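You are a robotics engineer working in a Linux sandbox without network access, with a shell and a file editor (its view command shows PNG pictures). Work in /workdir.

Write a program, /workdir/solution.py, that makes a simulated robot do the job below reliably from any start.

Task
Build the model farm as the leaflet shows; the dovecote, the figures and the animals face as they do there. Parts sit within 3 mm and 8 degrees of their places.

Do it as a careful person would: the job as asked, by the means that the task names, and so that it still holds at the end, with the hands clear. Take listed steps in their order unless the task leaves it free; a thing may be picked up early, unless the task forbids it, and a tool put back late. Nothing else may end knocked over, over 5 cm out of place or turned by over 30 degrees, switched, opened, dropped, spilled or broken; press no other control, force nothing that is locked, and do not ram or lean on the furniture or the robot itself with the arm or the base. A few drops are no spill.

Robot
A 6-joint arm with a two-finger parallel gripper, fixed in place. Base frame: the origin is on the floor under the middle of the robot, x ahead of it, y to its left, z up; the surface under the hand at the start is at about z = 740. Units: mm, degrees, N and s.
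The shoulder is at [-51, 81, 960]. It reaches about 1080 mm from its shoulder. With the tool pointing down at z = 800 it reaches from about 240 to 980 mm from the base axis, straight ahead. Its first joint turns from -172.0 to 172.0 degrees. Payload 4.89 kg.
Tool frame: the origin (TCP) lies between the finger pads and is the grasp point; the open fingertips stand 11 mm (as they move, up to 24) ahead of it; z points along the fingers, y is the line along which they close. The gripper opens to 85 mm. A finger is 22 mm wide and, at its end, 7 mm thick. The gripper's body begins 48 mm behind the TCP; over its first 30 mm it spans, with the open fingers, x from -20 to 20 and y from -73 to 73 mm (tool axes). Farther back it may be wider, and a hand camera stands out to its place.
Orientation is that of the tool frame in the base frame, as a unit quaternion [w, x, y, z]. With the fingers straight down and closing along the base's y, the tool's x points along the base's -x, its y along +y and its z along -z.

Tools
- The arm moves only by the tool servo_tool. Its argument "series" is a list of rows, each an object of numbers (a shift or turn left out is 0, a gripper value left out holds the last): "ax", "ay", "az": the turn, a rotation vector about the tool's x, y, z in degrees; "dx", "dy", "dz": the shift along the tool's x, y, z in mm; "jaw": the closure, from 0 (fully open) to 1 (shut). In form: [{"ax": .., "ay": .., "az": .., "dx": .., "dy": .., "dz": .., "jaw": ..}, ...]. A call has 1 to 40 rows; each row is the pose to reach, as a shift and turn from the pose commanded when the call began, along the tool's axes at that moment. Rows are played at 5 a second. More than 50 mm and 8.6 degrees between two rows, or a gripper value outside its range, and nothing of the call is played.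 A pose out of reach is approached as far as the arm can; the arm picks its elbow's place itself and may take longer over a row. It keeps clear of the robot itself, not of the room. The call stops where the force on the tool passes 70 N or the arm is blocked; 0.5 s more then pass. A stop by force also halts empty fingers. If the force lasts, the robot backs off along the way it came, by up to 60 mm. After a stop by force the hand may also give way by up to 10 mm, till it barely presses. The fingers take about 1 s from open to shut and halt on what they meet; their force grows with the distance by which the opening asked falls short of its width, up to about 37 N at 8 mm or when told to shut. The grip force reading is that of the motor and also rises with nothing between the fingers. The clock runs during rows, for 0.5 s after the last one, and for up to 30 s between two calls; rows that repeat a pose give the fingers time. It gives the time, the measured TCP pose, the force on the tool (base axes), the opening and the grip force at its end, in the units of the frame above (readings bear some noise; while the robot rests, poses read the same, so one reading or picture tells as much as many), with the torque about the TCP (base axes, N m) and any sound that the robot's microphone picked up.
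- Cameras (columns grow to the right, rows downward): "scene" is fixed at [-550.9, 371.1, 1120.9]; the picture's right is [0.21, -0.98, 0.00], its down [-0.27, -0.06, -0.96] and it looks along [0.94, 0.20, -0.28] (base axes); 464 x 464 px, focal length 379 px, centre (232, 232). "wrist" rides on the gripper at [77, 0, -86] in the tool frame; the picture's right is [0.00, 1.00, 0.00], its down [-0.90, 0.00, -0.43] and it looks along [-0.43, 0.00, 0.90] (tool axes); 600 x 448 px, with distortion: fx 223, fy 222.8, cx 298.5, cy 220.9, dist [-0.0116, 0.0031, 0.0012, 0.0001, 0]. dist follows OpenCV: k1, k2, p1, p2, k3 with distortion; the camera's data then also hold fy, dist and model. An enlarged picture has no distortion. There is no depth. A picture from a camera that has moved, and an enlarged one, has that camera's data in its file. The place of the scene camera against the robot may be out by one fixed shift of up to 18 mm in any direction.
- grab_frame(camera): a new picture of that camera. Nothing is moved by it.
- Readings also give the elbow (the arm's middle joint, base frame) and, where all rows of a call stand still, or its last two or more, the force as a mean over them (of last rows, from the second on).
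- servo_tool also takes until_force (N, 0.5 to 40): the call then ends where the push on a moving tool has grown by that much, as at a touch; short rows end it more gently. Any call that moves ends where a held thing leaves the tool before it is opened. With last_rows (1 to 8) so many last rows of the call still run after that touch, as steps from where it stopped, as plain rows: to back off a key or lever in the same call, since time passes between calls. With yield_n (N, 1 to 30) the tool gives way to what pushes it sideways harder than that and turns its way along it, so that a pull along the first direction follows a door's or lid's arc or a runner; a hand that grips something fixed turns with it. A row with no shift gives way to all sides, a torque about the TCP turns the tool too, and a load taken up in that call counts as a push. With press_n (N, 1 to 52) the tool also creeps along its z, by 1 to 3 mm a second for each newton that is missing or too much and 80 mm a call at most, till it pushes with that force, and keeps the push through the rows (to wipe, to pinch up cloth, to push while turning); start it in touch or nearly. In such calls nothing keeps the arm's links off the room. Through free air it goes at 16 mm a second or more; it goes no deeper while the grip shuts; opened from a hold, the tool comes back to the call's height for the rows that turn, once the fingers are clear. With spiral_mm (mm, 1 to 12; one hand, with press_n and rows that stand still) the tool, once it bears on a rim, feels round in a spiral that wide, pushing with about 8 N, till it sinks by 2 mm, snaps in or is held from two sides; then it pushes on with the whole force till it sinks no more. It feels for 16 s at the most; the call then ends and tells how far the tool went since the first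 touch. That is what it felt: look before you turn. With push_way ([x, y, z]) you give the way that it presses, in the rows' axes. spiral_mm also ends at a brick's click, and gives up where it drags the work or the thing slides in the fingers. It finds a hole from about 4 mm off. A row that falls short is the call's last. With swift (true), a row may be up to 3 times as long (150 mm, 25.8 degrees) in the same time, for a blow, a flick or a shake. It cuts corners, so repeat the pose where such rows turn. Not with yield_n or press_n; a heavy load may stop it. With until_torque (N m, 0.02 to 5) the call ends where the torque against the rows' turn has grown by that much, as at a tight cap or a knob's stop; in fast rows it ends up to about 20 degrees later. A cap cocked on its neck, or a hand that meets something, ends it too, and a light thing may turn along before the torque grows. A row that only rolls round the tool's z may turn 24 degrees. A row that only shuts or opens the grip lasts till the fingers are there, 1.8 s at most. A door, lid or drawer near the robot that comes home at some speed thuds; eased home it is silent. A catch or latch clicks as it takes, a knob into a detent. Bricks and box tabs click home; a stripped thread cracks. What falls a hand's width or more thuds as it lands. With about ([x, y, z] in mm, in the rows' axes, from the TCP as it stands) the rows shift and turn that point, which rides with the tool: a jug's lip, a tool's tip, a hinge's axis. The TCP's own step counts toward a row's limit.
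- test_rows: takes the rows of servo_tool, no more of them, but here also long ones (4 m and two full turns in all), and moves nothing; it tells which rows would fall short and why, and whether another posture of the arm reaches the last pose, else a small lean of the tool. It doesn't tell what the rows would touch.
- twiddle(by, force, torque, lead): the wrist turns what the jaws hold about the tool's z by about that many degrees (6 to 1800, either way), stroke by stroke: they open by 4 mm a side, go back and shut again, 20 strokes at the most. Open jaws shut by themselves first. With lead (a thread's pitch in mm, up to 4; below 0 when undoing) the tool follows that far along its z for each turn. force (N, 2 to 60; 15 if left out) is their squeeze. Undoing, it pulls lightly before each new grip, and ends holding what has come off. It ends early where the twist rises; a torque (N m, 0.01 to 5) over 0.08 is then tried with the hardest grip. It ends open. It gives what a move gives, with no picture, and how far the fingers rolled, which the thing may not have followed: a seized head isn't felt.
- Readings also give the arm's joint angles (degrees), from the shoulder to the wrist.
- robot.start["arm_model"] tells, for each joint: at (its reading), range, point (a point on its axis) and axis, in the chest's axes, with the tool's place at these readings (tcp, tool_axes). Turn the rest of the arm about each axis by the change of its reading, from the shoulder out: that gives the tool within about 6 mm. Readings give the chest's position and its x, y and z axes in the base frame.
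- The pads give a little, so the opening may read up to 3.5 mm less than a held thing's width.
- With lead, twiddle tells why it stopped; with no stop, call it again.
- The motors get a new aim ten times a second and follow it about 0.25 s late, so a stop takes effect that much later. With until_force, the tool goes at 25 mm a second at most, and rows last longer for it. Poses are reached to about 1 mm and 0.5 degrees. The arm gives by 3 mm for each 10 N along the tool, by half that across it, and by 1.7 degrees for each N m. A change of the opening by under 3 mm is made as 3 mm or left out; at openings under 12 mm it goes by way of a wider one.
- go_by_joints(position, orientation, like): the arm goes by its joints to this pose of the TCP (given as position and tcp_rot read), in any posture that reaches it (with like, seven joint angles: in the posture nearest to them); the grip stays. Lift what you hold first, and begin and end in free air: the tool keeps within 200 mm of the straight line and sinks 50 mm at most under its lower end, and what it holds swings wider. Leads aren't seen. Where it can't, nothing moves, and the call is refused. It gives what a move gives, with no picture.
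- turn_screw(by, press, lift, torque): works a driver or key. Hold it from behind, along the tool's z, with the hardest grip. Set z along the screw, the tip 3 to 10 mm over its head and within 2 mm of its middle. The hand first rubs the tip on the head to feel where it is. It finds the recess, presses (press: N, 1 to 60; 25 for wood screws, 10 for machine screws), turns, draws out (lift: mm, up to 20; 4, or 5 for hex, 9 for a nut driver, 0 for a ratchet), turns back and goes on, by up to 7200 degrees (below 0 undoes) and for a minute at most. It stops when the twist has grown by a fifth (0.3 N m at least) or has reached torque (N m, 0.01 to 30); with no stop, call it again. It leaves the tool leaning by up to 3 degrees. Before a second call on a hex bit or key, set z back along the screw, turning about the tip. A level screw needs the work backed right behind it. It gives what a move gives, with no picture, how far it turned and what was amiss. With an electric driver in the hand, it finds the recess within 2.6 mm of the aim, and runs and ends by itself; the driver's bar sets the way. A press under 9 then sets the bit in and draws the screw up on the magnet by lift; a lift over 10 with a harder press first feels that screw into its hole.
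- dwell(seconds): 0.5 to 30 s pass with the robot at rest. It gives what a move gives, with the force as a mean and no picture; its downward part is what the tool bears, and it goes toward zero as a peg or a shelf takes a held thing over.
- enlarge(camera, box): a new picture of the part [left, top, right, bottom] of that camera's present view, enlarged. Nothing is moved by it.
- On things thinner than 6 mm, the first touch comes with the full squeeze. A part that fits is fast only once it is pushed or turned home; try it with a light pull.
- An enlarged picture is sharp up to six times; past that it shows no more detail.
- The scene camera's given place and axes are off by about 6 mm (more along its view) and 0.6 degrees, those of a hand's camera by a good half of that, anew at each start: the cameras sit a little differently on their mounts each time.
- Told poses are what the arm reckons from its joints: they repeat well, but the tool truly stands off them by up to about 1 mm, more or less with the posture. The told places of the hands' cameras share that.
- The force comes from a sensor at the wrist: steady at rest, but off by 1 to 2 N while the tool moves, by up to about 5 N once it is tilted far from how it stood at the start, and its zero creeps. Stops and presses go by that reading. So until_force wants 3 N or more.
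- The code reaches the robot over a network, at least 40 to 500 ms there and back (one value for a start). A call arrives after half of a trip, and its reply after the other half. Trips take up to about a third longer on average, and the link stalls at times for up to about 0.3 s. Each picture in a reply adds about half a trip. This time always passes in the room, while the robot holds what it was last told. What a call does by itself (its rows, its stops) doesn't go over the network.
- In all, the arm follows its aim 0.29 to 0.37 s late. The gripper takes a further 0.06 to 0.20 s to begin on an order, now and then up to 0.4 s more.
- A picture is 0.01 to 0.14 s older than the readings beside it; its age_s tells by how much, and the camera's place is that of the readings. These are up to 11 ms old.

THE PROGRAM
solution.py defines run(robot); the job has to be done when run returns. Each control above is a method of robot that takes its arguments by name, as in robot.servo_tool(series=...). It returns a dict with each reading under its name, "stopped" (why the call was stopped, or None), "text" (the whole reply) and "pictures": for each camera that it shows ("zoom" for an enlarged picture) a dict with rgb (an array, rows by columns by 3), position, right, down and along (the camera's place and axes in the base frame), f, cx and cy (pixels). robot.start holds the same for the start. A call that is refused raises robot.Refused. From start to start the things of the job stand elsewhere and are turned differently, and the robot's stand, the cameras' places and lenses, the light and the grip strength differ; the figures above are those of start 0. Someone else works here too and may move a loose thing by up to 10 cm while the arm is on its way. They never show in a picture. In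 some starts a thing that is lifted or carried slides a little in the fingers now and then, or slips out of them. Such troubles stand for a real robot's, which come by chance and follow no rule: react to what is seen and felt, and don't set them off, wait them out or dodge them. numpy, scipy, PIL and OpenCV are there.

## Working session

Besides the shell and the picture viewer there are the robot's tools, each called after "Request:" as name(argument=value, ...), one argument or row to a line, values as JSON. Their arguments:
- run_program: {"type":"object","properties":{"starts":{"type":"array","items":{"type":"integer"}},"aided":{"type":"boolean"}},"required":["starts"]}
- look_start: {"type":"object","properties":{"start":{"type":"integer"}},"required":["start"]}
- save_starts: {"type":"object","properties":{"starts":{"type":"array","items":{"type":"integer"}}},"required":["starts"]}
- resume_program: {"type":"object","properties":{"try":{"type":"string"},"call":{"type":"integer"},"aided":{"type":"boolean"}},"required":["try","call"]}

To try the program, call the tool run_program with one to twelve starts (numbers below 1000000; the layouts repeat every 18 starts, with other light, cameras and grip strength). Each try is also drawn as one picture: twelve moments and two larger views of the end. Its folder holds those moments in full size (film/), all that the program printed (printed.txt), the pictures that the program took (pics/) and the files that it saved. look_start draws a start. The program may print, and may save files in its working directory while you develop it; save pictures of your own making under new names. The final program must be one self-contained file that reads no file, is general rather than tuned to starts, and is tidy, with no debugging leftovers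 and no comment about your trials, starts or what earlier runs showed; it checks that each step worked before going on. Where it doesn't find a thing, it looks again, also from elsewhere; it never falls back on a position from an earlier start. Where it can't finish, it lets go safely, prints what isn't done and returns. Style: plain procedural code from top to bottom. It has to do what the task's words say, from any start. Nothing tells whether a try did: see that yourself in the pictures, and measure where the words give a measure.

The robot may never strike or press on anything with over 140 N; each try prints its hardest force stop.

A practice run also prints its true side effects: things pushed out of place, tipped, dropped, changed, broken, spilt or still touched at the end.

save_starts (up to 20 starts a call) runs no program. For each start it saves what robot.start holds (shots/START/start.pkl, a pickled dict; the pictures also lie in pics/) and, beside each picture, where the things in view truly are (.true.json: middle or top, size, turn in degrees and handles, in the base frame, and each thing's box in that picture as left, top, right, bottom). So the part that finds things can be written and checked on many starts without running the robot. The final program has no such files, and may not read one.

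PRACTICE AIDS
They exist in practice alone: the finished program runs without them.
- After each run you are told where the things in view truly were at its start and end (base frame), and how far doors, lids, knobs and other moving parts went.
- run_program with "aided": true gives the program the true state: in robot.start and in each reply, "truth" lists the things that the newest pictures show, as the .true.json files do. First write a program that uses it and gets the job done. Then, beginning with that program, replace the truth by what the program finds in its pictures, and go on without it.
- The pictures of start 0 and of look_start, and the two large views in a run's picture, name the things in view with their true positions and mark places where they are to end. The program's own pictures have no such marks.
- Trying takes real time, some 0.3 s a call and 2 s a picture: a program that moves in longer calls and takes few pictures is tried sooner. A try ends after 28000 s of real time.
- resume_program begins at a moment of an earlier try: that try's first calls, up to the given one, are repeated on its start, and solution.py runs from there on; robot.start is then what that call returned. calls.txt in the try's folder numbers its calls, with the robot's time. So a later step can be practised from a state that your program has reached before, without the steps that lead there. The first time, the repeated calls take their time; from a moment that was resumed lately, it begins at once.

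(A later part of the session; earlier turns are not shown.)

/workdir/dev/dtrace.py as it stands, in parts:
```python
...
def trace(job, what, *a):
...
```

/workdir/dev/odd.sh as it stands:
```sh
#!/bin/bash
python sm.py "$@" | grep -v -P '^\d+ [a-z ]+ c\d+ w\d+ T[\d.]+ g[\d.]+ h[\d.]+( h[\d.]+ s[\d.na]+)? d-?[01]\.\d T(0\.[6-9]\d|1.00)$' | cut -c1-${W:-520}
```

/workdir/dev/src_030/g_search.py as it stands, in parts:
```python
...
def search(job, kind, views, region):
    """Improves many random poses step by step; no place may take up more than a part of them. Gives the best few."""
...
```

Request:
run_program(
  starts=[5414,5411,4505,4512],
  aided=true,
)

```text
start 5414: the program ran to its end; ended at 2007 s after 802 calls; force stops 0; side effects: none; picture: runs/038_start5414/film.png
truly, at the start (base frame, mm): long barn wall middle [424.0, 686.0, 789.0], turned -45.0 degrees; short barn wall middle [193.0, 663.0, 789.0], turned 162.0 degrees; short barn wall middle [290.0, 714.0, 789.0], turned -45.0 degrees; barn post middle [339.0, 672.0, 788.0], turned -45.0 degrees; barn post middle [375.0, 636.0, 788.0], turned -45.0 degrees; clay donkey middle [152.0, 507.0, 749.0], turned 134.0 degrees; barn beam middle [425.0, 342.0, 758.0], turned -29.0 degrees; barn roof middle [262.0, 566.0, 779.0], turned -45.0 degrees; dovecote foot middle [764.0, 325.0, 782.0], turned -45.0 degrees; dovecote loft middle [597.0, 187.0, 777.0], turned -45.0 degrees; dovecote roof middle [654.0, 124.0, 775.0], turned -45.0 degrees; brass finial middle [522.0, 289.0, 773.0], turned 170.0 degrees; model cypress middle [884.0, 226.0, 807.0], turned -45.0 degrees; model cypress middle [834.0, 177.0, 807.0], turned -45.0 degrees; model well middle [820.0,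 269.0, 768.0], turned -45.0 degrees; well canopy middle [720.0, -44.0, 763.0], turned 68.0 degrees
truly, at the end (base frame, mm): long barn wall middle [558.0, 538.0, 799.0], turned -45.0 degrees; short barn wall middle [495.0, 557.0, 799.0], turned 135.0 degrees; short barn wall middle [578.0, 473.0, 799.0], turned -45.0 degrees; barn post middle [548.0, 444.0, 798.0], turned -45.0 degrees; barn post middle [465.0, 528.0, 798.0], turned 45.0 degrees; clay donkey middle [529.0, 504.0, 790.0], turned -45.0 degrees; barn beam middle [507.0, 486.0, 831.0], turned -45.0 degrees; barn roof middle [533.0, 513.0, 857.0], turned 135.0 degrees; dovecote foot middle [650.0, 410.0, 792.0], turned -45.0 degrees; dovecote loft middle [651.0, 410.0, 839.0], turned -45.0 degrees; dovecote roof middle [651.0, 411.0, 879.0], turned -135.0 degrees; brass finial middle [651.0, 410.0, 912.0], turned -162.0 degrees; model cypress middle [462.0, 335.0, 807.0], turned 165.0 degrees; model cypress middle [631.0, 464.0, 783.0], turned 124.0 degrees; model well middle [563.0, 365.0, 778.0], turned 135.0 degrees; well canopy middle [564.0, 365.0, 808.0], turned 135.0 degrees
Not done: cypress, cypress, sheep, shepherd, flower seller, hen keeper

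start 5411: the program ran to its end; ended at 1188 s after 519 calls; force stops 0; side effects: none; picture: runs/038_start5411/film.png
truly, at the start (base frame, mm): long barn wall middle [389.0, 721.0, 789.0], turned -45.0 degrees; short barn wall middle [279.0, 643.0, 789.0], turned -46.0 degrees; short barn wall middle [103.0, 717.0, 746.0], turned -49.0 degrees; barn post middle [304.0, 707.0, 788.0], turned -45.0 degrees; barn post middle [339.0, 672.0, 788.0], turned -45.0 degrees; clay donkey middle [333.0, 425.0, 780.0], turned 12.0 degrees; barn beam middle [274.0, 481.0, 758.0], turned 42.0 degrees; barn roof middle [197.0, 568.0, 779.0], turned 117.0 degrees; dovecote foot middle [728.0, 361.0, 782.0], turned -45.0 degrees; dovecote loft middle [562.0, 223.0, 777.0], turned -45.0 degrees; dovecote roof middle [619.0, 159.0, 775.0], turned -45.0 degrees; brass finial middle [397.0, 368.0, 773.0], turned 52.0 degrees; model cypress middle [849.0, 262.0, 807.0], turned -45.0 degrees; model cypress middle [799.0, 212.0, 807.0], turned -45.0 degrees; model well middle [785.0, 304.0, 768.0], turned -45.0 degrees; well canopy middle [706.0, -2.0, 763.0], turned 38.0 degrees
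truly, at the end (base frame, mm): long barn wall middle [523.0, 572.0, 799.0], turned -45.0 degrees; short barn wall middle [459.0, 592.0, 799.0], turned -45.0 degrees; short barn wall middle [543.0, 509.0, 799.0], turned -44.0 degrees; barn post middle [429.0, 562.0, 798.0], turned 45.0 degrees; barn post middle [513.0, 479.0, 798.0], turned -45.0 degrees; clay donkey middle [493.0, 538.0, 790.0], turned -45.0 degrees; barn beam middle [471.0, 521.0, 831.0], turned -45.0 degrees; barn roof middle [498.0, 548.0, 857.0], turned 135.0 degrees; dovecote foot middle [615.0, 445.0, 792.0], turned -45.0 degrees; dovecote loft middle [615.0, 445.0, 839.0], turned -45.0 degrees; dovecote roof middle [615.0, 445.0, 879.0], turned -45.0 degrees; brass finial middle [615.0, 445.0, 912.0], turned -56.0 degrees; model cypress middle [590.0, 494.0, 817.0], turned 44.0 degrees; model cypress middle [659.0, 415.0, 817.0], turned 45.0 degrees; model well middle [528.0, 401.0, 778.0], turned -45.0 degrees; well canopy middle [528.0, 401.0, 808.0], turned -45.0 degrees
The farm is built.

start 4505: the program ran to its end; ended at 1089 s after 471 calls; force stops 0; side effects: none; picture: runs/038_start4505/film.png
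truly, at the start (base frame, mm): long barn wall middle [354.0, 686.0, 789.0], turned -45.0 degrees; short barn wall middle [272.0, 767.0, 789.0], turned -45.0 degrees; short barn wall middle [193.0, 727.0, 789.0], turned -46.0 degrees; barn post middle [269.0, 672.0, 788.0], turned -45.0 degrees; barn post middle [304.0, 636.0, 788.0], turned -45.0 degrees; clay donkey middle [288.0, 529.0, 780.0], turned -3.0 degrees; barn beam middle [359.0, 349.0, 758.0], turned -22.0 degrees; barn roof middle [153.0, 609.0, 779.0], turned 123.0 degrees; dovecote foot middle [693.0, 325.0, 782.0], turned -45.0 degrees; dovecote loft middle [527.0, 187.0, 777.0], turned -45.0 degrees; dovecote roof middle [583.0, 124.0, 775.0], turned -45.0 degrees; brass finial middle [424.0, 265.0, 773.0], turned -24.0 degrees; model cypress middle [813.0, 226.0, 807.0], turned -45.0 degrees; model cypress middle [764.0, 177.0, 807.0], turned -45.0 degrees; model well middle [750.0, 269.0, 768.0], turned -45.0 degrees; well canopy middle [626.0, 14.0, 758.0], turned 162.0 degrees
truly, at the end (base frame, mm): long barn wall middle [487.0, 537.0, 799.0], turned -45.0 degrees; short barn wall middle [507.0, 474.0, 799.0], turned 135.0 degrees; short barn wall middle [424.0, 557.0, 799.0], turned -45.0 degrees; barn post middle [394.0, 528.0, 798.0], turned -135.0 degrees; barn post middle [478.0, 444.0, 798.0], turned -45.0 degrees; clay donkey middle [458.0, 504.0, 790.0], turned -45.0 degrees; barn beam middle [436.0, 484.0, 831.0], turned 135.0 degrees; barn roof middle [463.0, 512.0, 857.0], turned -45.0 degrees; dovecote foot middle [580.0, 410.0, 792.0], turned -45.0 degrees; dovecote loft middle [579.0, 409.0, 839.0], turned -45.0 degrees; dovecote roof middle [580.0, 409.0, 879.0], turned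 -45.0 degrees; brass finial middle [580.0, 409.0, 912.0], turned 138.0 degrees; model cypress middle [624.0, 381.0, 817.0], turned 45.0 degrees; model cypress middle [555.0, 460.0, 817.0], turned -135.0 degrees; model well middle [493.0, 365.0, 778.0], turned 135.0 degrees; well canopy middle [493.0, 365.0, 808.0], turned 135.0 degrees
The farm is built.

start 4512: the program ran to its end; ended at 1465 s after 668 calls; force stops 0; side effects: none; picture: runs/038_start4512/film.png
truly, at the start (base frame, mm): long barn wall middle [354.0, 757.0, 789.0], turned -45.0 degrees; short barn wall middle [272.0, 838.0, 789.0], turned -45.0 degrees; short barn wall middle [132.0, 733.0, 789.0], turned 174.0 degrees; barn post middle [269.0, 742.0, 788.0], turned -45.0 degrees; barn post middle [304.0, 707.0, 788.0], turned -45.0 degrees; clay donkey middle [289.0, 532.0, 780.0], turned 125.0 degrees; barn beam middle [315.0, 401.0, 758.0], turned -72.0 degrees; barn roof middle [163.0, 604.0, 779.0], turned 141.0 degrees; dovecote foot middle [693.0, 396.0, 782.0], turned -45.0 degrees; dovecote loft middle [527.0, 258.0, 777.0], turned -45.0 degrees; dovecote roof middle [583.0, 194.0, 775.0], turned -45.0 degrees; brass finial middle [474.0, 295.0, 773.0], turned 3.0 degrees; model cypress middle [813.0, 297.0, 807.0], turned -45.0 degrees; model cypress middle [764.0, 247.0, 807.0], turned -45.0 degrees; model well middle [750.0, 339.0, 768.0], turned -45.0 degrees; well canopy middle [655.0, 76.0, 763.0], turned 43.0 degrees
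truly, at the end (base frame, mm): long barn wall middle [488.0, 608.0, 799.0], turned -45.0 degrees; short barn wall middle [507.0, 544.0, 799.0], turned 135.0 degrees; short barn wall middle [425.0, 628.0, 799.0], turned 135.0 degrees; barn post middle [478.0, 514.0, 798.0], turned -45.0 degrees; barn post middle [395.0, 598.0, 798.0], turned 45.0 degrees; clay donkey middle [457.0, 575.0, 790.0], turned -45.0 degrees; barn beam middle [437.0, 556.0, 831.0], turned 135.0 degrees; barn roof middle [463.0, 582.0, 857.0], turned 135.0 degrees; dovecote foot middle [580.0, 480.0, 792.0], turned -45.0 degrees; dovecote loft middle [580.0, 481.0, 839.0], turned -45.0 degrees; dovecote roof middle [580.0, 480.0, 879.0], turned 45.0 degrees; brass finial middle [581.0, 480.0, 912.0], turned -77.0 degrees; model cypress middle [624.0, 451.0, 817.0], turned -135.0 degrees; model cypress middle [555.0, 531.0, 817.0], turned -135.0 degrees; model well middle [492.0, 436.0, 778.0], turned -45.0 degrees; well canopy middle [492.0, 436.0, 808.0], turned 135.0 degrees
The farm is built.
```

```bash
cd /workdir/dev; W=420 ./odd.sh 038_start5414 038_start5411 038_start4505 038_start4512 | cut -c1-420
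```

```text
== 038_start5414
 <note plate 0.97 [-0.07 -0.05 -0. ] -0.02> <barn roof> <barn roof 0.92 [-305. -120. 0.] t0 y-180>
293 post c2 w14 T1.00 g13.9 h0.88 h0.86 s1.00 d6.8 PR0.8 T0.95
331 post c2 w14 T1.00 g13.9 h0.88 h0.85 s0.98 d4.9 PR0.0 T1.00
367 donkey HOP c28 w48 T0.98 g50.5 H#173:0.72>0.90[-0,-0,1d]
435 beam c4 w18 T0.80 g18.0 H#200:0.65>0.87[0,3,-0d] h0.88 snan d-0.8 T0.94
466 barn roof c3 w18 T0.85 g18.0 h0.59 h0.50 s1.00 d7.0 PR6.7 d13.3 GA6.3 h0.75 h0.70 s1.00 d0.2 T0.80
518 well c2 w38 T0.99 g38.1 H#240:0.50>0.95[1,5,-1d] h0.96 s1.00 d-0.2 T1.00
593 canopy HOP c27 w40 T0.96 g40.0 h0.93
628 canopy c10 w40 T0.95 g40.0 h0.95 h0.93 s1.00 d-0.1 T0.92 <note straighten 3.51 1.56> s0.88 T0.94 <note straighten -3.48 1.56> s0.80 T0.89
801 cypress c10 w21 <note STAGED 22.1 -7.9 21 15> T0.88 g15.5 <note narrowed 21 15.5> <note shut 15.5> h0.47 H#362:0.34>0.74[0,24,6d] !stopped in row 14: the held thing left the tool; the command <note narrowed 15.5 0.0> <note shut 0.0> <cypress 0.31 [26. 64. 15.] t13 y0> <cypress 0.99 [17. 15. 33.] t92 y-22> <cypress 0.15 [27. 63. 10.] t0 y0> <cypress 0.93 [17. 15. 33.] t92 y-21> <no plan cypress> <slide None>
896 cypress c12 w21 T0.88 g21.1 h0.78 h0.61 snan d34.4 d34.1 GA24.1 h0.73 <no plan cypress> <slide None>
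1001 cypress c12 w24 T0.91 g23.9 H#435:0.61>0.82[6,6,-5d] h0.76 snan d34.9 d39.8 GA29.8 H#444:0.47>0.82[6,6,-5d] <no plan cypress> <slide None>
1096 cypress c13 w16 T0.82 g16.4 h0.84 d34.5 d34.2 GA24.2 h0.85 <no plan cypress> <slide None>
1200 cypress c14 w19 T0.89 g19.2 h0.88 d34.0 d34.0 GA24.0 h0.79 <no plan cypress> <slide None>
1293 cypress c15 w24 T0.89 g23.9 H#546:0.56>0.76[0,4,0d] d36.0 d39.7 GA29.7 H#554:0.53>0.79[3,9,-4d] <no plan cypress> <slide None>
1393 cypress c16 w19 T0.87 g19.2 h0.82 d34.4 d34.2 GA24.2 h0.79 <no plan cypress> <slide None>
1501 cypress c17 w24 T0.89 g23.9 h0.74 d34.2 d34.2 GA24.2 h0.78 <no plan cypress> <slide None>
1601 cypress c18 w16 T0.88 g16.4 h0.81 d34.4 d34.2 GA24.2 h0.79 <no plan cypress> <slide None>
1692 cypress c19 w23 T0.90 g22.9 h0.80 d34.4 d34.4 GA24.4 h0.75 <no plan cypress> <slide None>
1801 cypress c20 w18 T0.86 g18.0 h0.81 d34.5 d34.0 GA24.0 h0.80 <no plan cypress> <slide None>
1891 cypress c21 w24 T0.86 g23.9 h0.76 d34.5 d34.3 GA24.3 h0.77
== 038_start5411
458 dovecote foot c1 w48 T0.95 g48.0 h0.91 h0.90 s1.00 d8.1 PR0.1 T0.99
493 canopy HOP c27 w40 T0.97 g40.1 h0.89
526 canopy c10 w40 T0.98 g40.1 h0.94 h0.94 s1.00 d0.1 T0.94 <note straighten 6.95 1.56> s0.88 T0.94
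682 cypress c10 w24 <note STAGED 17.07 2.46 24 21> T0.87 g20.4 <note narrowed 24 20.4> <note shut 20.4> h0.60 H#312:0.59>0.77[6,9,-5d] d18.3 PR10.6 d27.1 GA17.1 h0.54 <752 lost cypress 0.34 1.2> <cypress 0.20 [28. 65. 15.] t13 y0> <cypress 1.17 [ -2. -140. 1.] t0 y-149>
809 cypress c5 w24 <note STAGED 19.61 -3.06 24 22> T0.87 g22.1 <note narrowed 24 22.1> <note shut 22.1> H#362:0.34>0.85[8,21,-1d] h0.80 <853 lost cypress 0.36 0.31> <cypress -1.00 [134. 55. 15.] t13 y0> <cypress 1.17 [ -3. -141. 1.] t0 y-149>
950 shepherd c4 w19 <note STAGED 9.82 -10.86 19 19> T0.89 g18.7 H#423:0.51>0.85[3,9,11d] h0.87 s0.97 d0.3 d19.8 GA9.8 H#432:0.48>0.89[3,-1,7d] h0.88 s0.94 d9.0 SP0.9 <note plate 0.96 [ 0.56 -0.39 -0. ] 0.14> T0.83
1063 hen keeper c1 w19 <note STAGED 9.68 -11.6 19 19> T0.83 g18.7 H#474:0.39>0.83[-0,12,12d] h0.85 <1135 lost hen keeper 0.39 1.28> <hen keeper 0.07 [115. -52. 15.] t13 y0> <hen keeper 1.02 [ -2. -139. 0.] t0 y-149>
== 038_start4505
209 short wall c1 w38 T0.95 g37.9 H#110:0.70>0.92[-3,7,-1d] h0.91 s1.00 d2.1 PR-0.9 d15.9 GA5.9 h0.89 h0.85 s1.00 d0.6 T0.93
307 post c2 w14 T0.99 g14.0 h0.83 h0.78 s1.00 d1.7 PR1.6 T0.97
562 canopy c12 w40 T0.96 g37.7 h0.96 h0.93 s1.00 d-0.4 T0.86 <note straighten 7.02 1.56> s0.84 T0.94
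724 cypress c10 w21 T0.92 g21.6 <note narrowed 21.6 19.6> <note shut 19.6> h0.61 h0.58 snan d7.5 d17.5 GA7.5 h0.67 h0.59 snan d-0.2 T0.89
805 cypress c4 w24 <note STAGED 10.46 3.0 24 24> T0.89 g23.9 H#352:0.54>0.76[1,8,-2d] h0.75 s0.94 d2.6 PR2.4 d19.1 GA9.1 H#363:0.51>0.74[3,-1,-6d] h0.76 s0.96 d2.5 PR2.0 T0.89
915 shepherd c4 w14 <note STAGED 10.71 -3.68 14 14> T0.94 g14.0 H#395:0.48>0.75[0,8,0d] h0.77 s0.76 d13.2 PR13.0 d22.3 GA12.3 H#405:0.73>0.84[3,-0,1d] h0.87 s0.90 d-0.0 T0.78
965 flower seller c4 w14 T0.85 g12.7 h0.81 h0.80 s1.00 d9.0 PR8.8 d10.6 GA0.6 h0.75 h0.79 s1.00 d9.2 SP0.5 T0.73
1022 hen keeper c1 w19 <note STAGED 13.01 -1.19 19 19> T0.85 g18.8 h0.55 h0.59 s0.99 d13.2 PR13.0 d23.3 GA13.3 h0.87 h0.87 s0.78 d-0.0 T0.78
== 038_start4512
317 post c2 w14 T0.99 g14.1 h0.88 h0.86 s0.95 d8.8 PR1.1 T0.90
420 barn roof c3 w18 T0.20 <barn roof -1.00 [-75. 35. 78.] t0 y0> <barn roof 1.01 [-257. -88. 1.] t1 y5>
540 canopy HOP c28 w40 T0.96 g40.0 h0.93
574 canopy c10 w40 T0.98 g40.0 h0.94 h0.92 s1.00 d0.2 T0.88 <note straighten 6.96 1.56> s0.81 T0.92
734 cypress c10 w21 T0.84 g21.6 h0.72 h0.74 s1.00 d7.7 d10.0 GA-0.0 H#347:0.70>0.76[3,1,-2d] h0.66 snan d7.9 d9.8 GA-0.2 h0.76 h0.69 snan d-0.2 T0.90
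832 cypress c4 w24 <note STAGED 18.32 8.02 24 22> T0.88 g22.4 <note narrowed 24 22.4> <note shut 22.4> h0.50 h0.64 h0.59 s0.92 d26.7 d26.4 GA16.4 h0.46 <909 lost cypress 0.22 0.42> <cypress 0.32 [131. 54. 15.] t13 y-0> <cypress 1.18 [ 10. -148. 0.] t0 y-150>
1004 shepherd c4 w19 <note STAGED 20.13 2.13 19 18> T0.89 g18.4 H#442:0.49>0.85[6,18,-5d] h0.84 <1048 lost short wall 0.32 0.29> <short wall 0.46 [-16. 42. 15.] t13 y0> <short wall 0.72 [-134. 42. 10.] t5 y-179> <1063 lost short wall 0.41 0.12> <short wall 0.43 [-134. 39. 10.] t0 y0> <short wall 0.87 [-134. 42. 10.] t6 y-179> <short wall 0.52 [-133. 39. 10.] t0 y1> <short wall 0.37 [-138. 42. 6.] t0 y176> <short wall
1206 flower seller c4 w14 <note STAGED 17.63 -9.01 14 13> T0.84 g13.1 H#551:0.51>0.83[6,15,6d] h0.83 <1266 lost beam 0.4 0.23> <beam 0.62 [-74. -3. 73.] t0 y0>
1301 hen keeper c1 w19 <note STAGED 19.3 4.97 19 19> T0.86 g18.4 h0.63 h0.59 s0.95 d29.2 d29.5 GA19.5 h0.60 <1359 lost hen keeper 0.29 0.54> <hen keeper 0.08 [113. -52. 15.] t13 y-0> <hen keeper 1.00 [ 8. -140. 1.] t0 y-148>
1375 hen keeper c4 w19 T0.84 g19.2 H#632:0.61>0.82[-3,3,-0d] h0.80 s1.00 d7.0 PR6.9 d9.9 GA-0.1 H#642:0.62>0.78[-3,0,1d] h0.80 s1.00 d9.1 SP-0.1 <note plate 0.9 [0.25 0.48 0. ] -0.09> T0.66
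```

```bash
cd /workdir/dev; W=2600 ./odd.sh 038_start4512 | grep -A1 "shepherd c4" | cut -c1-2600; grep -n -A32 "STAGED" ../runs/038_start5414/trace.txt | cut -c1-230 | head -40; grep -h "lost" ../runs/0{28,29,30,38}_*/trace.txt | cut -c1-100
```

```text
1004 shepherd c4 w19 <note STAGED 20.13 2.13 19 18> T0.89 g18.4 H#442:0.49>0.85[6,18,-5d] h0.84 <1048 lost short wall 0.32 0.29> <short wall 0.46 [-16. 42. 15.] t13 y0> <short wall 0.72 [-134. 42. 10.] t5 y-179> <1063 lost short wall 0.41 0.12> <short wall 0.43 [-134. 39. 10.] t0 y0> <short wall 0.87 [-134. 42. 10.] t6 y-179> <short wall 0.52 [-133. 39. 10.] t0 y1> <short wall 0.37 [-138. 42. 6.] t0 y176> <short wall 0.55 [-133. 40. 10.] t0 y1> <short wall 0.41 [-137. 43. 7.] t3 y177> <1166 lost beam 0.38 0.73> <beam 0.44 [-74. -2. 73.] t0 y-0> <short wall 0.76 [-134. 40. 10.] t0 y0> <beam 0.65 [-74. -3. 73.] t11 y0>
1206 flower seller c4 w14 <note STAGED 17.63 -9.01 14 13> T0.84 g13.1 H#551:0.51>0.83[6,15,6d] h0.83 <1266 lost beam 0.4 0.23> <beam 0.62 [-74. -3. 73.] t0 y0>
551:[801s real 1052 cpu 93] note STAGED 22.1 -7.9 21 15
552-  mv t=815.1 at [377.27   3.98 152.56] err [ 0.16  1.6  -0.71] [ 0.13  0.35 -0.29] F [ 0.42 -0.42  0.6 ] gap 37.2 0.0   
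553-  mv t=816.9 at [376.42   2.   151.46] err [-0.68 -0.38  0.25] [-0.19 -0.07  0.2 ] F [-0.03 -0.37  0.16] gap 37.2 0.1   
554-  snap 353
555-[817s real 1066 cpu 93] there cypress 0.88 [ 0.5  0.3 -0. ] [0.01 0.01 0.17]
556-  mv t=820.2 at [376.14   7.8  110.36] err [-0.24  0.22 -0.16] [-0.18 -0.08 -0.14] F [ 0.21 -0.35  0.8 ] gap 37.2 0.0 {'until_force': 5}  
557-  mv t=822.3 at [376.14   7.65 106.06] err [-0.11 -0.4  -0.49] [-0.18 -0.08 -0.14] F [-0.21 -0.49  0.45] gap 37.2 0.1 {'until_force': 5}  
558-  mv t=824.3 at [376.14   7.65 106.16] err [0. 0. 0.] [0. 0. 0.] F [-0.16 -0.48  0.44] gap 15.5 36.8 {'jaw': 0}  
559-[824s real 1072 cpu 93] gripped cypress True 15 15.5
560-  mv t=826.4 at [375.93   7.44 125.86] err [-0.21 -0.21 -0.3 ] [0. 0. 0.] F [ 0.   -0.71 -0.1 ] gap 15.5 36.6   
561-[826s real 1075 cpu 93] note narrowed 21 15.5
562-  mv t=827.8 at [375.93   7.44 125.86] err [0. 0. 0.] [0. 0. 0.] F [ 0.02 -0.88  0.02] gap 15.5 36.8 {'jaw': 0}  
563-[828s real 1077 cpu 93] note shut 15.5
564-  snap 359
565-[828s real 1078 cpu 93] held cypress 0 0.47 0.65 [-0.03 -0.08 -0.  ] [ 0.17 -0.08  0.13] HELD [0.9334, 0.2501, 0.2575, -19.165, 0.2588, -0.9659, 0.0, 0.0661, 0.2487, 0.0666, -0.9663, 81.3335]
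566-  mv t=836.5 at [ 44.93  58.42 292.16] err [0.21 0.18 0.31] [-0.16  0.12  0.11] F [ 0.21 -0.92  0.4 ] gap 15.5 36.7   
567-  mv t=838.9 at [ 24.64  61.74 263.16] err [-0.01  0.43  0.17] [0.37 0.05 0.32] F [ 0.22 -0.59  0.27] gap 15.5 36.4   
568-  snap 362
569-[839s real 1090 cpu 94] held cypress 12 0.34 0.74 [ 0.04  0.42 23.99] [-0.47  5.94 -0.22] HELD [0.9324, 0.2522, 0.2588, -19.308, 0.2602, -0.9655, 0.0034, -0.302, 0.2508, 0.0641, -0.9659, 81.3045]
570-  mv t=843.0 at [ 15.37 -29.27 245.16] err [ 10.79 106.55 104.04] [ 11.66  -7.06 -80.85] F [ 0.21 -0.21  0.5 ] gap 0.0 26.8  stopped in row 14: the held thing left the tool; the commanded pose is now the measured one ['heard: 
571-[843s real 1094 cpu 94] note narrowed 15.5 0.0
572-  mv t=844.5 at [ 15.37 -29.27 245.06] err [0. 0. 0.] [0. 0. 0.] F [ 0.15 -0.28  0.41] gap 0.0 26.2 {'jaw': 0}  
573-[844s real 1096 cpu 94] note shut 0.0
574-  mv t=846.5 at [ 15.37 -29.27 245.06] err [0. 0. 0.] [0. 0. 0.] F [ 0.16 -0.26  0.44] gap 32.9 0.1 {'jaw': np.int64(33)}  
575-  mv t=849.2 at [ 11.41 -28.7  290.06] err [-0.05 -0.18  0.18] [0. 0. 0.] F [ 0.35 -0.64  0.14] gap 32.9 0.2   
576-  mv t=851.5 at [-194.49  -53.46  236.36] err [-0.39  0.06  0.49] [-0.11 -0.21 -0.17] F [-0.13 -0.79  0.04] gap 32.9 0.2   
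577-  snap 368
578-  mv t=855.0 at [229.91 -54.58 236.16] err [ 0.19 -1.01  0.12] [-0.15  0.13 -0.15] F [ 0.28 -0.21  0.26] gap 32.9 0.1   
579-  snap 370
580-  mv t=857.7 at [ 56.59 131.88 275.56] err [ 0.04 -0.16  0.25] [ 0.16 -0.1  -0.14] F [-0.43 -0.16  0.57] gap 32.9 0.0   
581-  snap 372
582-  mv t=861.0 at [  82.77 -216.72  228.06] err [-0.85  0.05 -0.31] [ 0.08 -0.09  0.12] F [ 0.24 -0.68  0.29] gap 32.9 0.1   
583-  snap 374
```

```bash
cd /workdir/dev; cat show.py; sed -n 1,75p src/i_work.py | grep -n -A14 "def review"; grep -n -B1 -A22 "^def see_held" src/i_work.py; grep -n -A18 "^def fill(" src/*.py; cat st.py
```

```text
from lib import *
ims=[]
for n in sys.argv[1:]:
    if '_' in n: run=n; continue
    v=loadv(run,int(n)); im=fitbox(v.rgb[::-1,::-1,::-1].copy(),480,360); cv2.putText(im,run[9:]+':'+n,(5,20),0,.6,(0,255,255),2); ims.append(im)
mont(ims,min(3,len(ims)),'m1.png')
39:def review(job, views):
40-    """Checks each known part that two or more of the views show; one that is not where it was counts as lost."""
41-    track_plate(job, views)
42-    for part in [part for part in job.parts if part.pose is not None]:
43-        share, T, count = refit(job, part, views_of(part.kind, part.pose, views), (1.5, 1, .8), (1, 1, .3, .7, .7, 2))
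44-        if count > 1:  # DEV
45-            trace(job, "review", part.kind.name, float(share), distance(part.kind, part.pose, T))  # DEV
46-        if count > 1 and (share < .45 or distance(part.kind, part.pose, T) > 3):
47-            lose(part)
48-
49-
50-def survey(job, azimuths, rows):
51-    """Pictures the table in rows of tiles from several sides and finds all parts. Gives the views."""
52-    tiles = [(x, y, 15) for x in (-420, -140, 140, 420) for y in rows[::1 if x in (-420, 140) else -1]]
53-    views = []
249-
250:def see_held(job, kind, view, gauged):
251-    """How the held part sits in the hand, as a view shows it: a merit and the pose.
252-
253-    As a rule it sits as it did, but it may have slid and swung. If its height has just been gauged, after it failed
254-    to go in, then a swing or a shift to the side is likely.
255-    """
256-    fits = [fit_held(job, kind, job.held, view)]
257-    if gauged or fits[0][0] < .8:
258-        shifts = np.outer((0, -3, 3), np.cross(Y, sinking(job))) if gauged else np.outer((0, 4, 8), sinking(job))
259-        guesses = [pose(shift) @ turn(Y, swing) @ job.held for shift in shifts for swing in (0, -7, 7)]
260-        fits += [fit_held(job, kind, guess, view, 1.6) for guess in guesses + far_slips(job, kind, view)]
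261-    doubts = [(.06 if gauged and abs(height_over(job, T, job.tool @ job.held)) < 2.5 else .16)
262-              + .15 * (distance(kind, job.held, T) > FAR) + (merit < .68) for merit, T in fits[1:]]
263-    best = np.argmax([merit - doubt for (merit, _), doubt in zip(fits, [0] + doubts)])
264-    job.fits = fits  # DEV
265-    trace(job, "held", kind.name, best, fits[0][0], max(f[0] for f in fits) if best == 0 else fits[best][0], (fits[best][1] @ inverse(job.held))[:3, 3], turn_vector(fits[best][1] @ inverse(job.held)), "HELD", job.held[:3].round(4).ravel().tolist())  # DEV
266-    return fits[best]
267-
268-
269-def see_seat(job, place, T, view):
270-    """The share of a place's edges that a view shows, and by how much the place lies off its expected pose. T is the
271-    pose of the part that is to go there."""
272-    others = [(part.kind.shape, part.pose, 1.5) for part in job.parts
src/i_work.py:492:def fill(job, place):
src/i_work.py-493-    """Makes one move towards filling a place. Whatever has fallen on the plate is taken off it first."""
src/i_work.py-494-    for part in loose_parts(job):
src/i_work.py-495-        if (part.kind is place.kind or part.pose is not None and on_plate(job, part)) and not recover(job, part):
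src/i_work.py-496-            place.tries += 3
src/i_work.py-497-    known = [part for part in loose_parts(job) if part.pose is not None]
src/i_work.py-498-    fallen, due = [part for part in known if on_plate(job, part)], [part for part in known if part.kind is place.kind]
src/i_work.py-499-    if not (sitter(job, place) or shift_one(job, fallen, place) or shift_one(job, due, place)):
src/i_work.py-500-        place.tries += 2
src/i_work.py-501-        close_in(job)
src/i_work.py-502-        for part in due:
src/i_work.py-503-            lose(part)
# the job's state at a moment of a run, rebuilt offline
import os; os.environ['OMP_NUM_THREADS']=os.environ['OPENBLAS_NUM_THREADS']='1'
from lib import *
import lib,re
cv2.setNumThreads(1)
def state(run,t_end):
    fs=sorted(glob.glob(f'/workdir/runs/{run}/v/*.pkl')); vs=[loadv(run,f) for f in fs[:31]]
    job=fakejob(0,vs[:1]+vs[2:]); job.stand=find_leaflet(vs[7:])
    c=f'/tmp/st_{run}.pkl'
    if not os.path.exists(c):
        find_parts(job,vs[7:],((-560,550),(-254,135))); pickle.dump([p.pose for p in job.parts],open(c,'wb'))
    for p,T in zip(job.parts,pickle.load(open(c,'rb'))): p.pose=T
    snaps=[]; cur=None
    for l in open(f'/workdir/runs/{run}/trace.txt'):
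        m=re.match(r'\[(\d+)s',l)
        if m and int(m[1])>=t_end: break
        if l.startswith('  snap'): snaps.append(int(l.split()[1]))
        m=re.search(r'PLAN (.*) (True|False) (.*)',l)
        if m:
            n=[float(x) for x in re.findall(r'-?\d+\.?\d*',m[3])]; fr,to=np.array(n[-6:-3]),np.array(n[-3:])
            cur=min([p for p in job.parts if p.kind.name==m[1]],key=lambda p:20 if p.pose is None else np.linalg.norm(p.pose[:3,3]-fr)); lose(cur); stage=0
        if '] down' in l: stage=1
        if '] there' in l and stage: cur.pose=pose(to)
    close_in(job); map_heights(job); return job,cur,snaps
if __name__=='__main__':
    run,t,n,x,y,r=sys.argv[1],*map(int,sys.argv[2:7])
    job,part,snaps=state(run,t)
    if len(sys.argv)>7: part=next(p for p in job.parts if p.kind.name==sys.argv[7] and p.pose is None)
    vs=[loadv(run,k) for k in snaps[-n:]]
    lib.trace=lambda job,*a: print(*[np.round(x,1) if isinstance(x,np.ndarray) else x for x in a][:5])
    t=time.time(); find_parts(job,vs,((x-r,x+r),(y-r,y+r)))
    if part.pose is not None:
        place=next(p for p in job.places if p.kind is part.kind and sitter(job,p) is None)
        pl=find_plan(job,part,place); print('plan',pl and (pl.final,round(pl.cost),pl.width),'' if pl else find_slide(job,part,place),round(time.time()-t))
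        pickle.dump([p.pose for p in job.parts],open('/tmp/last_state.pkl','wb'))
```

```bash
cd /workdir/dev; python - <<'E'
import glob,re,collections,numpy as np
S=collections.defaultdict(list)
for f in sorted(glob.glob('../runs/0[23][0789]_*/trace.txt')):
    if f.split('/')[2][:3] not in('028','029','030','038'): continue
    late=False
    for l in open(f):
        if 'PLAN well' in l: late=True
        m=re.search(r'review (.*?) ([\d.]+) ([\d.]+)',l)
        if m and late: S[m[1]].append((float(m[2]),float(m[3])))
for k,v in S.items():
    v=np.array(v); print(k.ljust(15),len(v),'share',np.sort(v[:,0])[:6],'dist',np.sort(v[:,1])[::-1][:4])
E
grep -n -A10 "^def far_slips" src/i_work.py; grep -n "job.hold\b\|hold=0" src/*.py
```

```text
post            130 share [0.46 0.54 0.62 0.66 0.72 0.76] dist [1.65 1.57 1.56 1.4 ]
beam            64 share [0.38 0.4  0.49 0.53 0.55 0.55] dist [2.17 1.5  1.49 1.47]
barn roof       58 share [0.6  0.63 0.65 0.66 0.66 0.66] dist [1.92 1.21 1.18 1.14]
well            68 share [0.71 0.71 0.82 0.83 0.84 0.84] dist [1.45 1.37 1.34 1.27]
dovecote foot   67 share [0.54 0.76 0.77 0.81 0.84 0.86] dist [1.5  1.48 1.44 1.39]
canopy          66 share [0.69 0.74 0.76 0.76 0.78 0.78] dist [2.05 1.32 1.32 1.3 ]
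dovecote loft   65 share [0.75 0.77 0.78 0.78 0.8  0.81] dist [1.57 1.49 1.47 1.44]
dovecote roof   61 share [0.67 0.71 0.75 0.75 0.75 0.75] dist [1.28 1.22 1.17 1.14]
finial          55 share [0.65 0.68 0.7  0.7  0.7  0.72] dist [1.02 0.84 0.7  0.66]
cypress         119 share [0.22 0.34 0.36 0.6  0.63 0.65] dist [2.4  1.93 1.86 1.8 ]
sheep           35 share [0.63 0.65 0.65 0.66 0.67 0.68] dist [1.37 1.35 1.34 1.33]
flower seller   56 share [0.56 0.57 0.59 0.62 0.63 0.63] dist [1.39 0.98 0.96 0.94]
hen keeper      33 share [0.29 0.39 0.57 0.57 0.61 0.62] dist [1.67 1.28 1.08 0.98]
shepherd        64 share [0.5  0.52 0.54 0.59 0.59 0.6 ] dist [1.47 1.19 1.06 1.06]
long wall       17 share [0.82 0.85 0.86 0.86 0.87 0.88] dist [1.31 1.08 0.78 0.74]
short wall      48 share [0.32 0.41 0.5  0.5  0.54 0.63] dist [1.01 0.97 0.87 0.86]
donkey          22 share [0.55 0.56 0.59 0.59 0.61 0.61] dist [1.34 1.33 1.19 1.06]
239:def far_slips(job, kind, view):
240-    """Of all poses to which the held part may have slid and swung between the pads, the few that suit a view best."""
241-    shifts = np.array([pose((x, 0, z)) for x in range(-24, 25, 3) for z in range(-3, 58, 3)])
242-    poses = np.vstack([shifts @ turn(Y, swing) @ job.held for swing in range(-48, 49, 6)])
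243-    x, y, z = spread(poses, kind.body.skin.at[:600]).T
244-    padded = (np.abs(x) < 11) & (np.abs(z - finger_tip(job.gap) + PAD / 2) < PAD / 2)
245-    poses = poses[np.abs(np.where(padded, y, -99).max(0) - np.where(padded, y, 99).min(0) - job.gap) < 3]
246-    prepare(job, [view], [])
247-    return distinct(kind, poses, WEIGHTS @ likeness(job, kind, job.tool @ poses, [view], 80, 3))
248-
249-
src/i_work.py:175:    job.hold = job.gap
src/i_work.py:211:    return job.gap < job.hold - 1.5
src/i_work.py:217:        trace(job, "note narrowed", job.hold, job.gap)  # DEV
src/i_work.py:220:        job.hold = job.gap
src/j_run.py:12:                          furniture=solid(furniture()), hold=0, held=None, stand=None,
```

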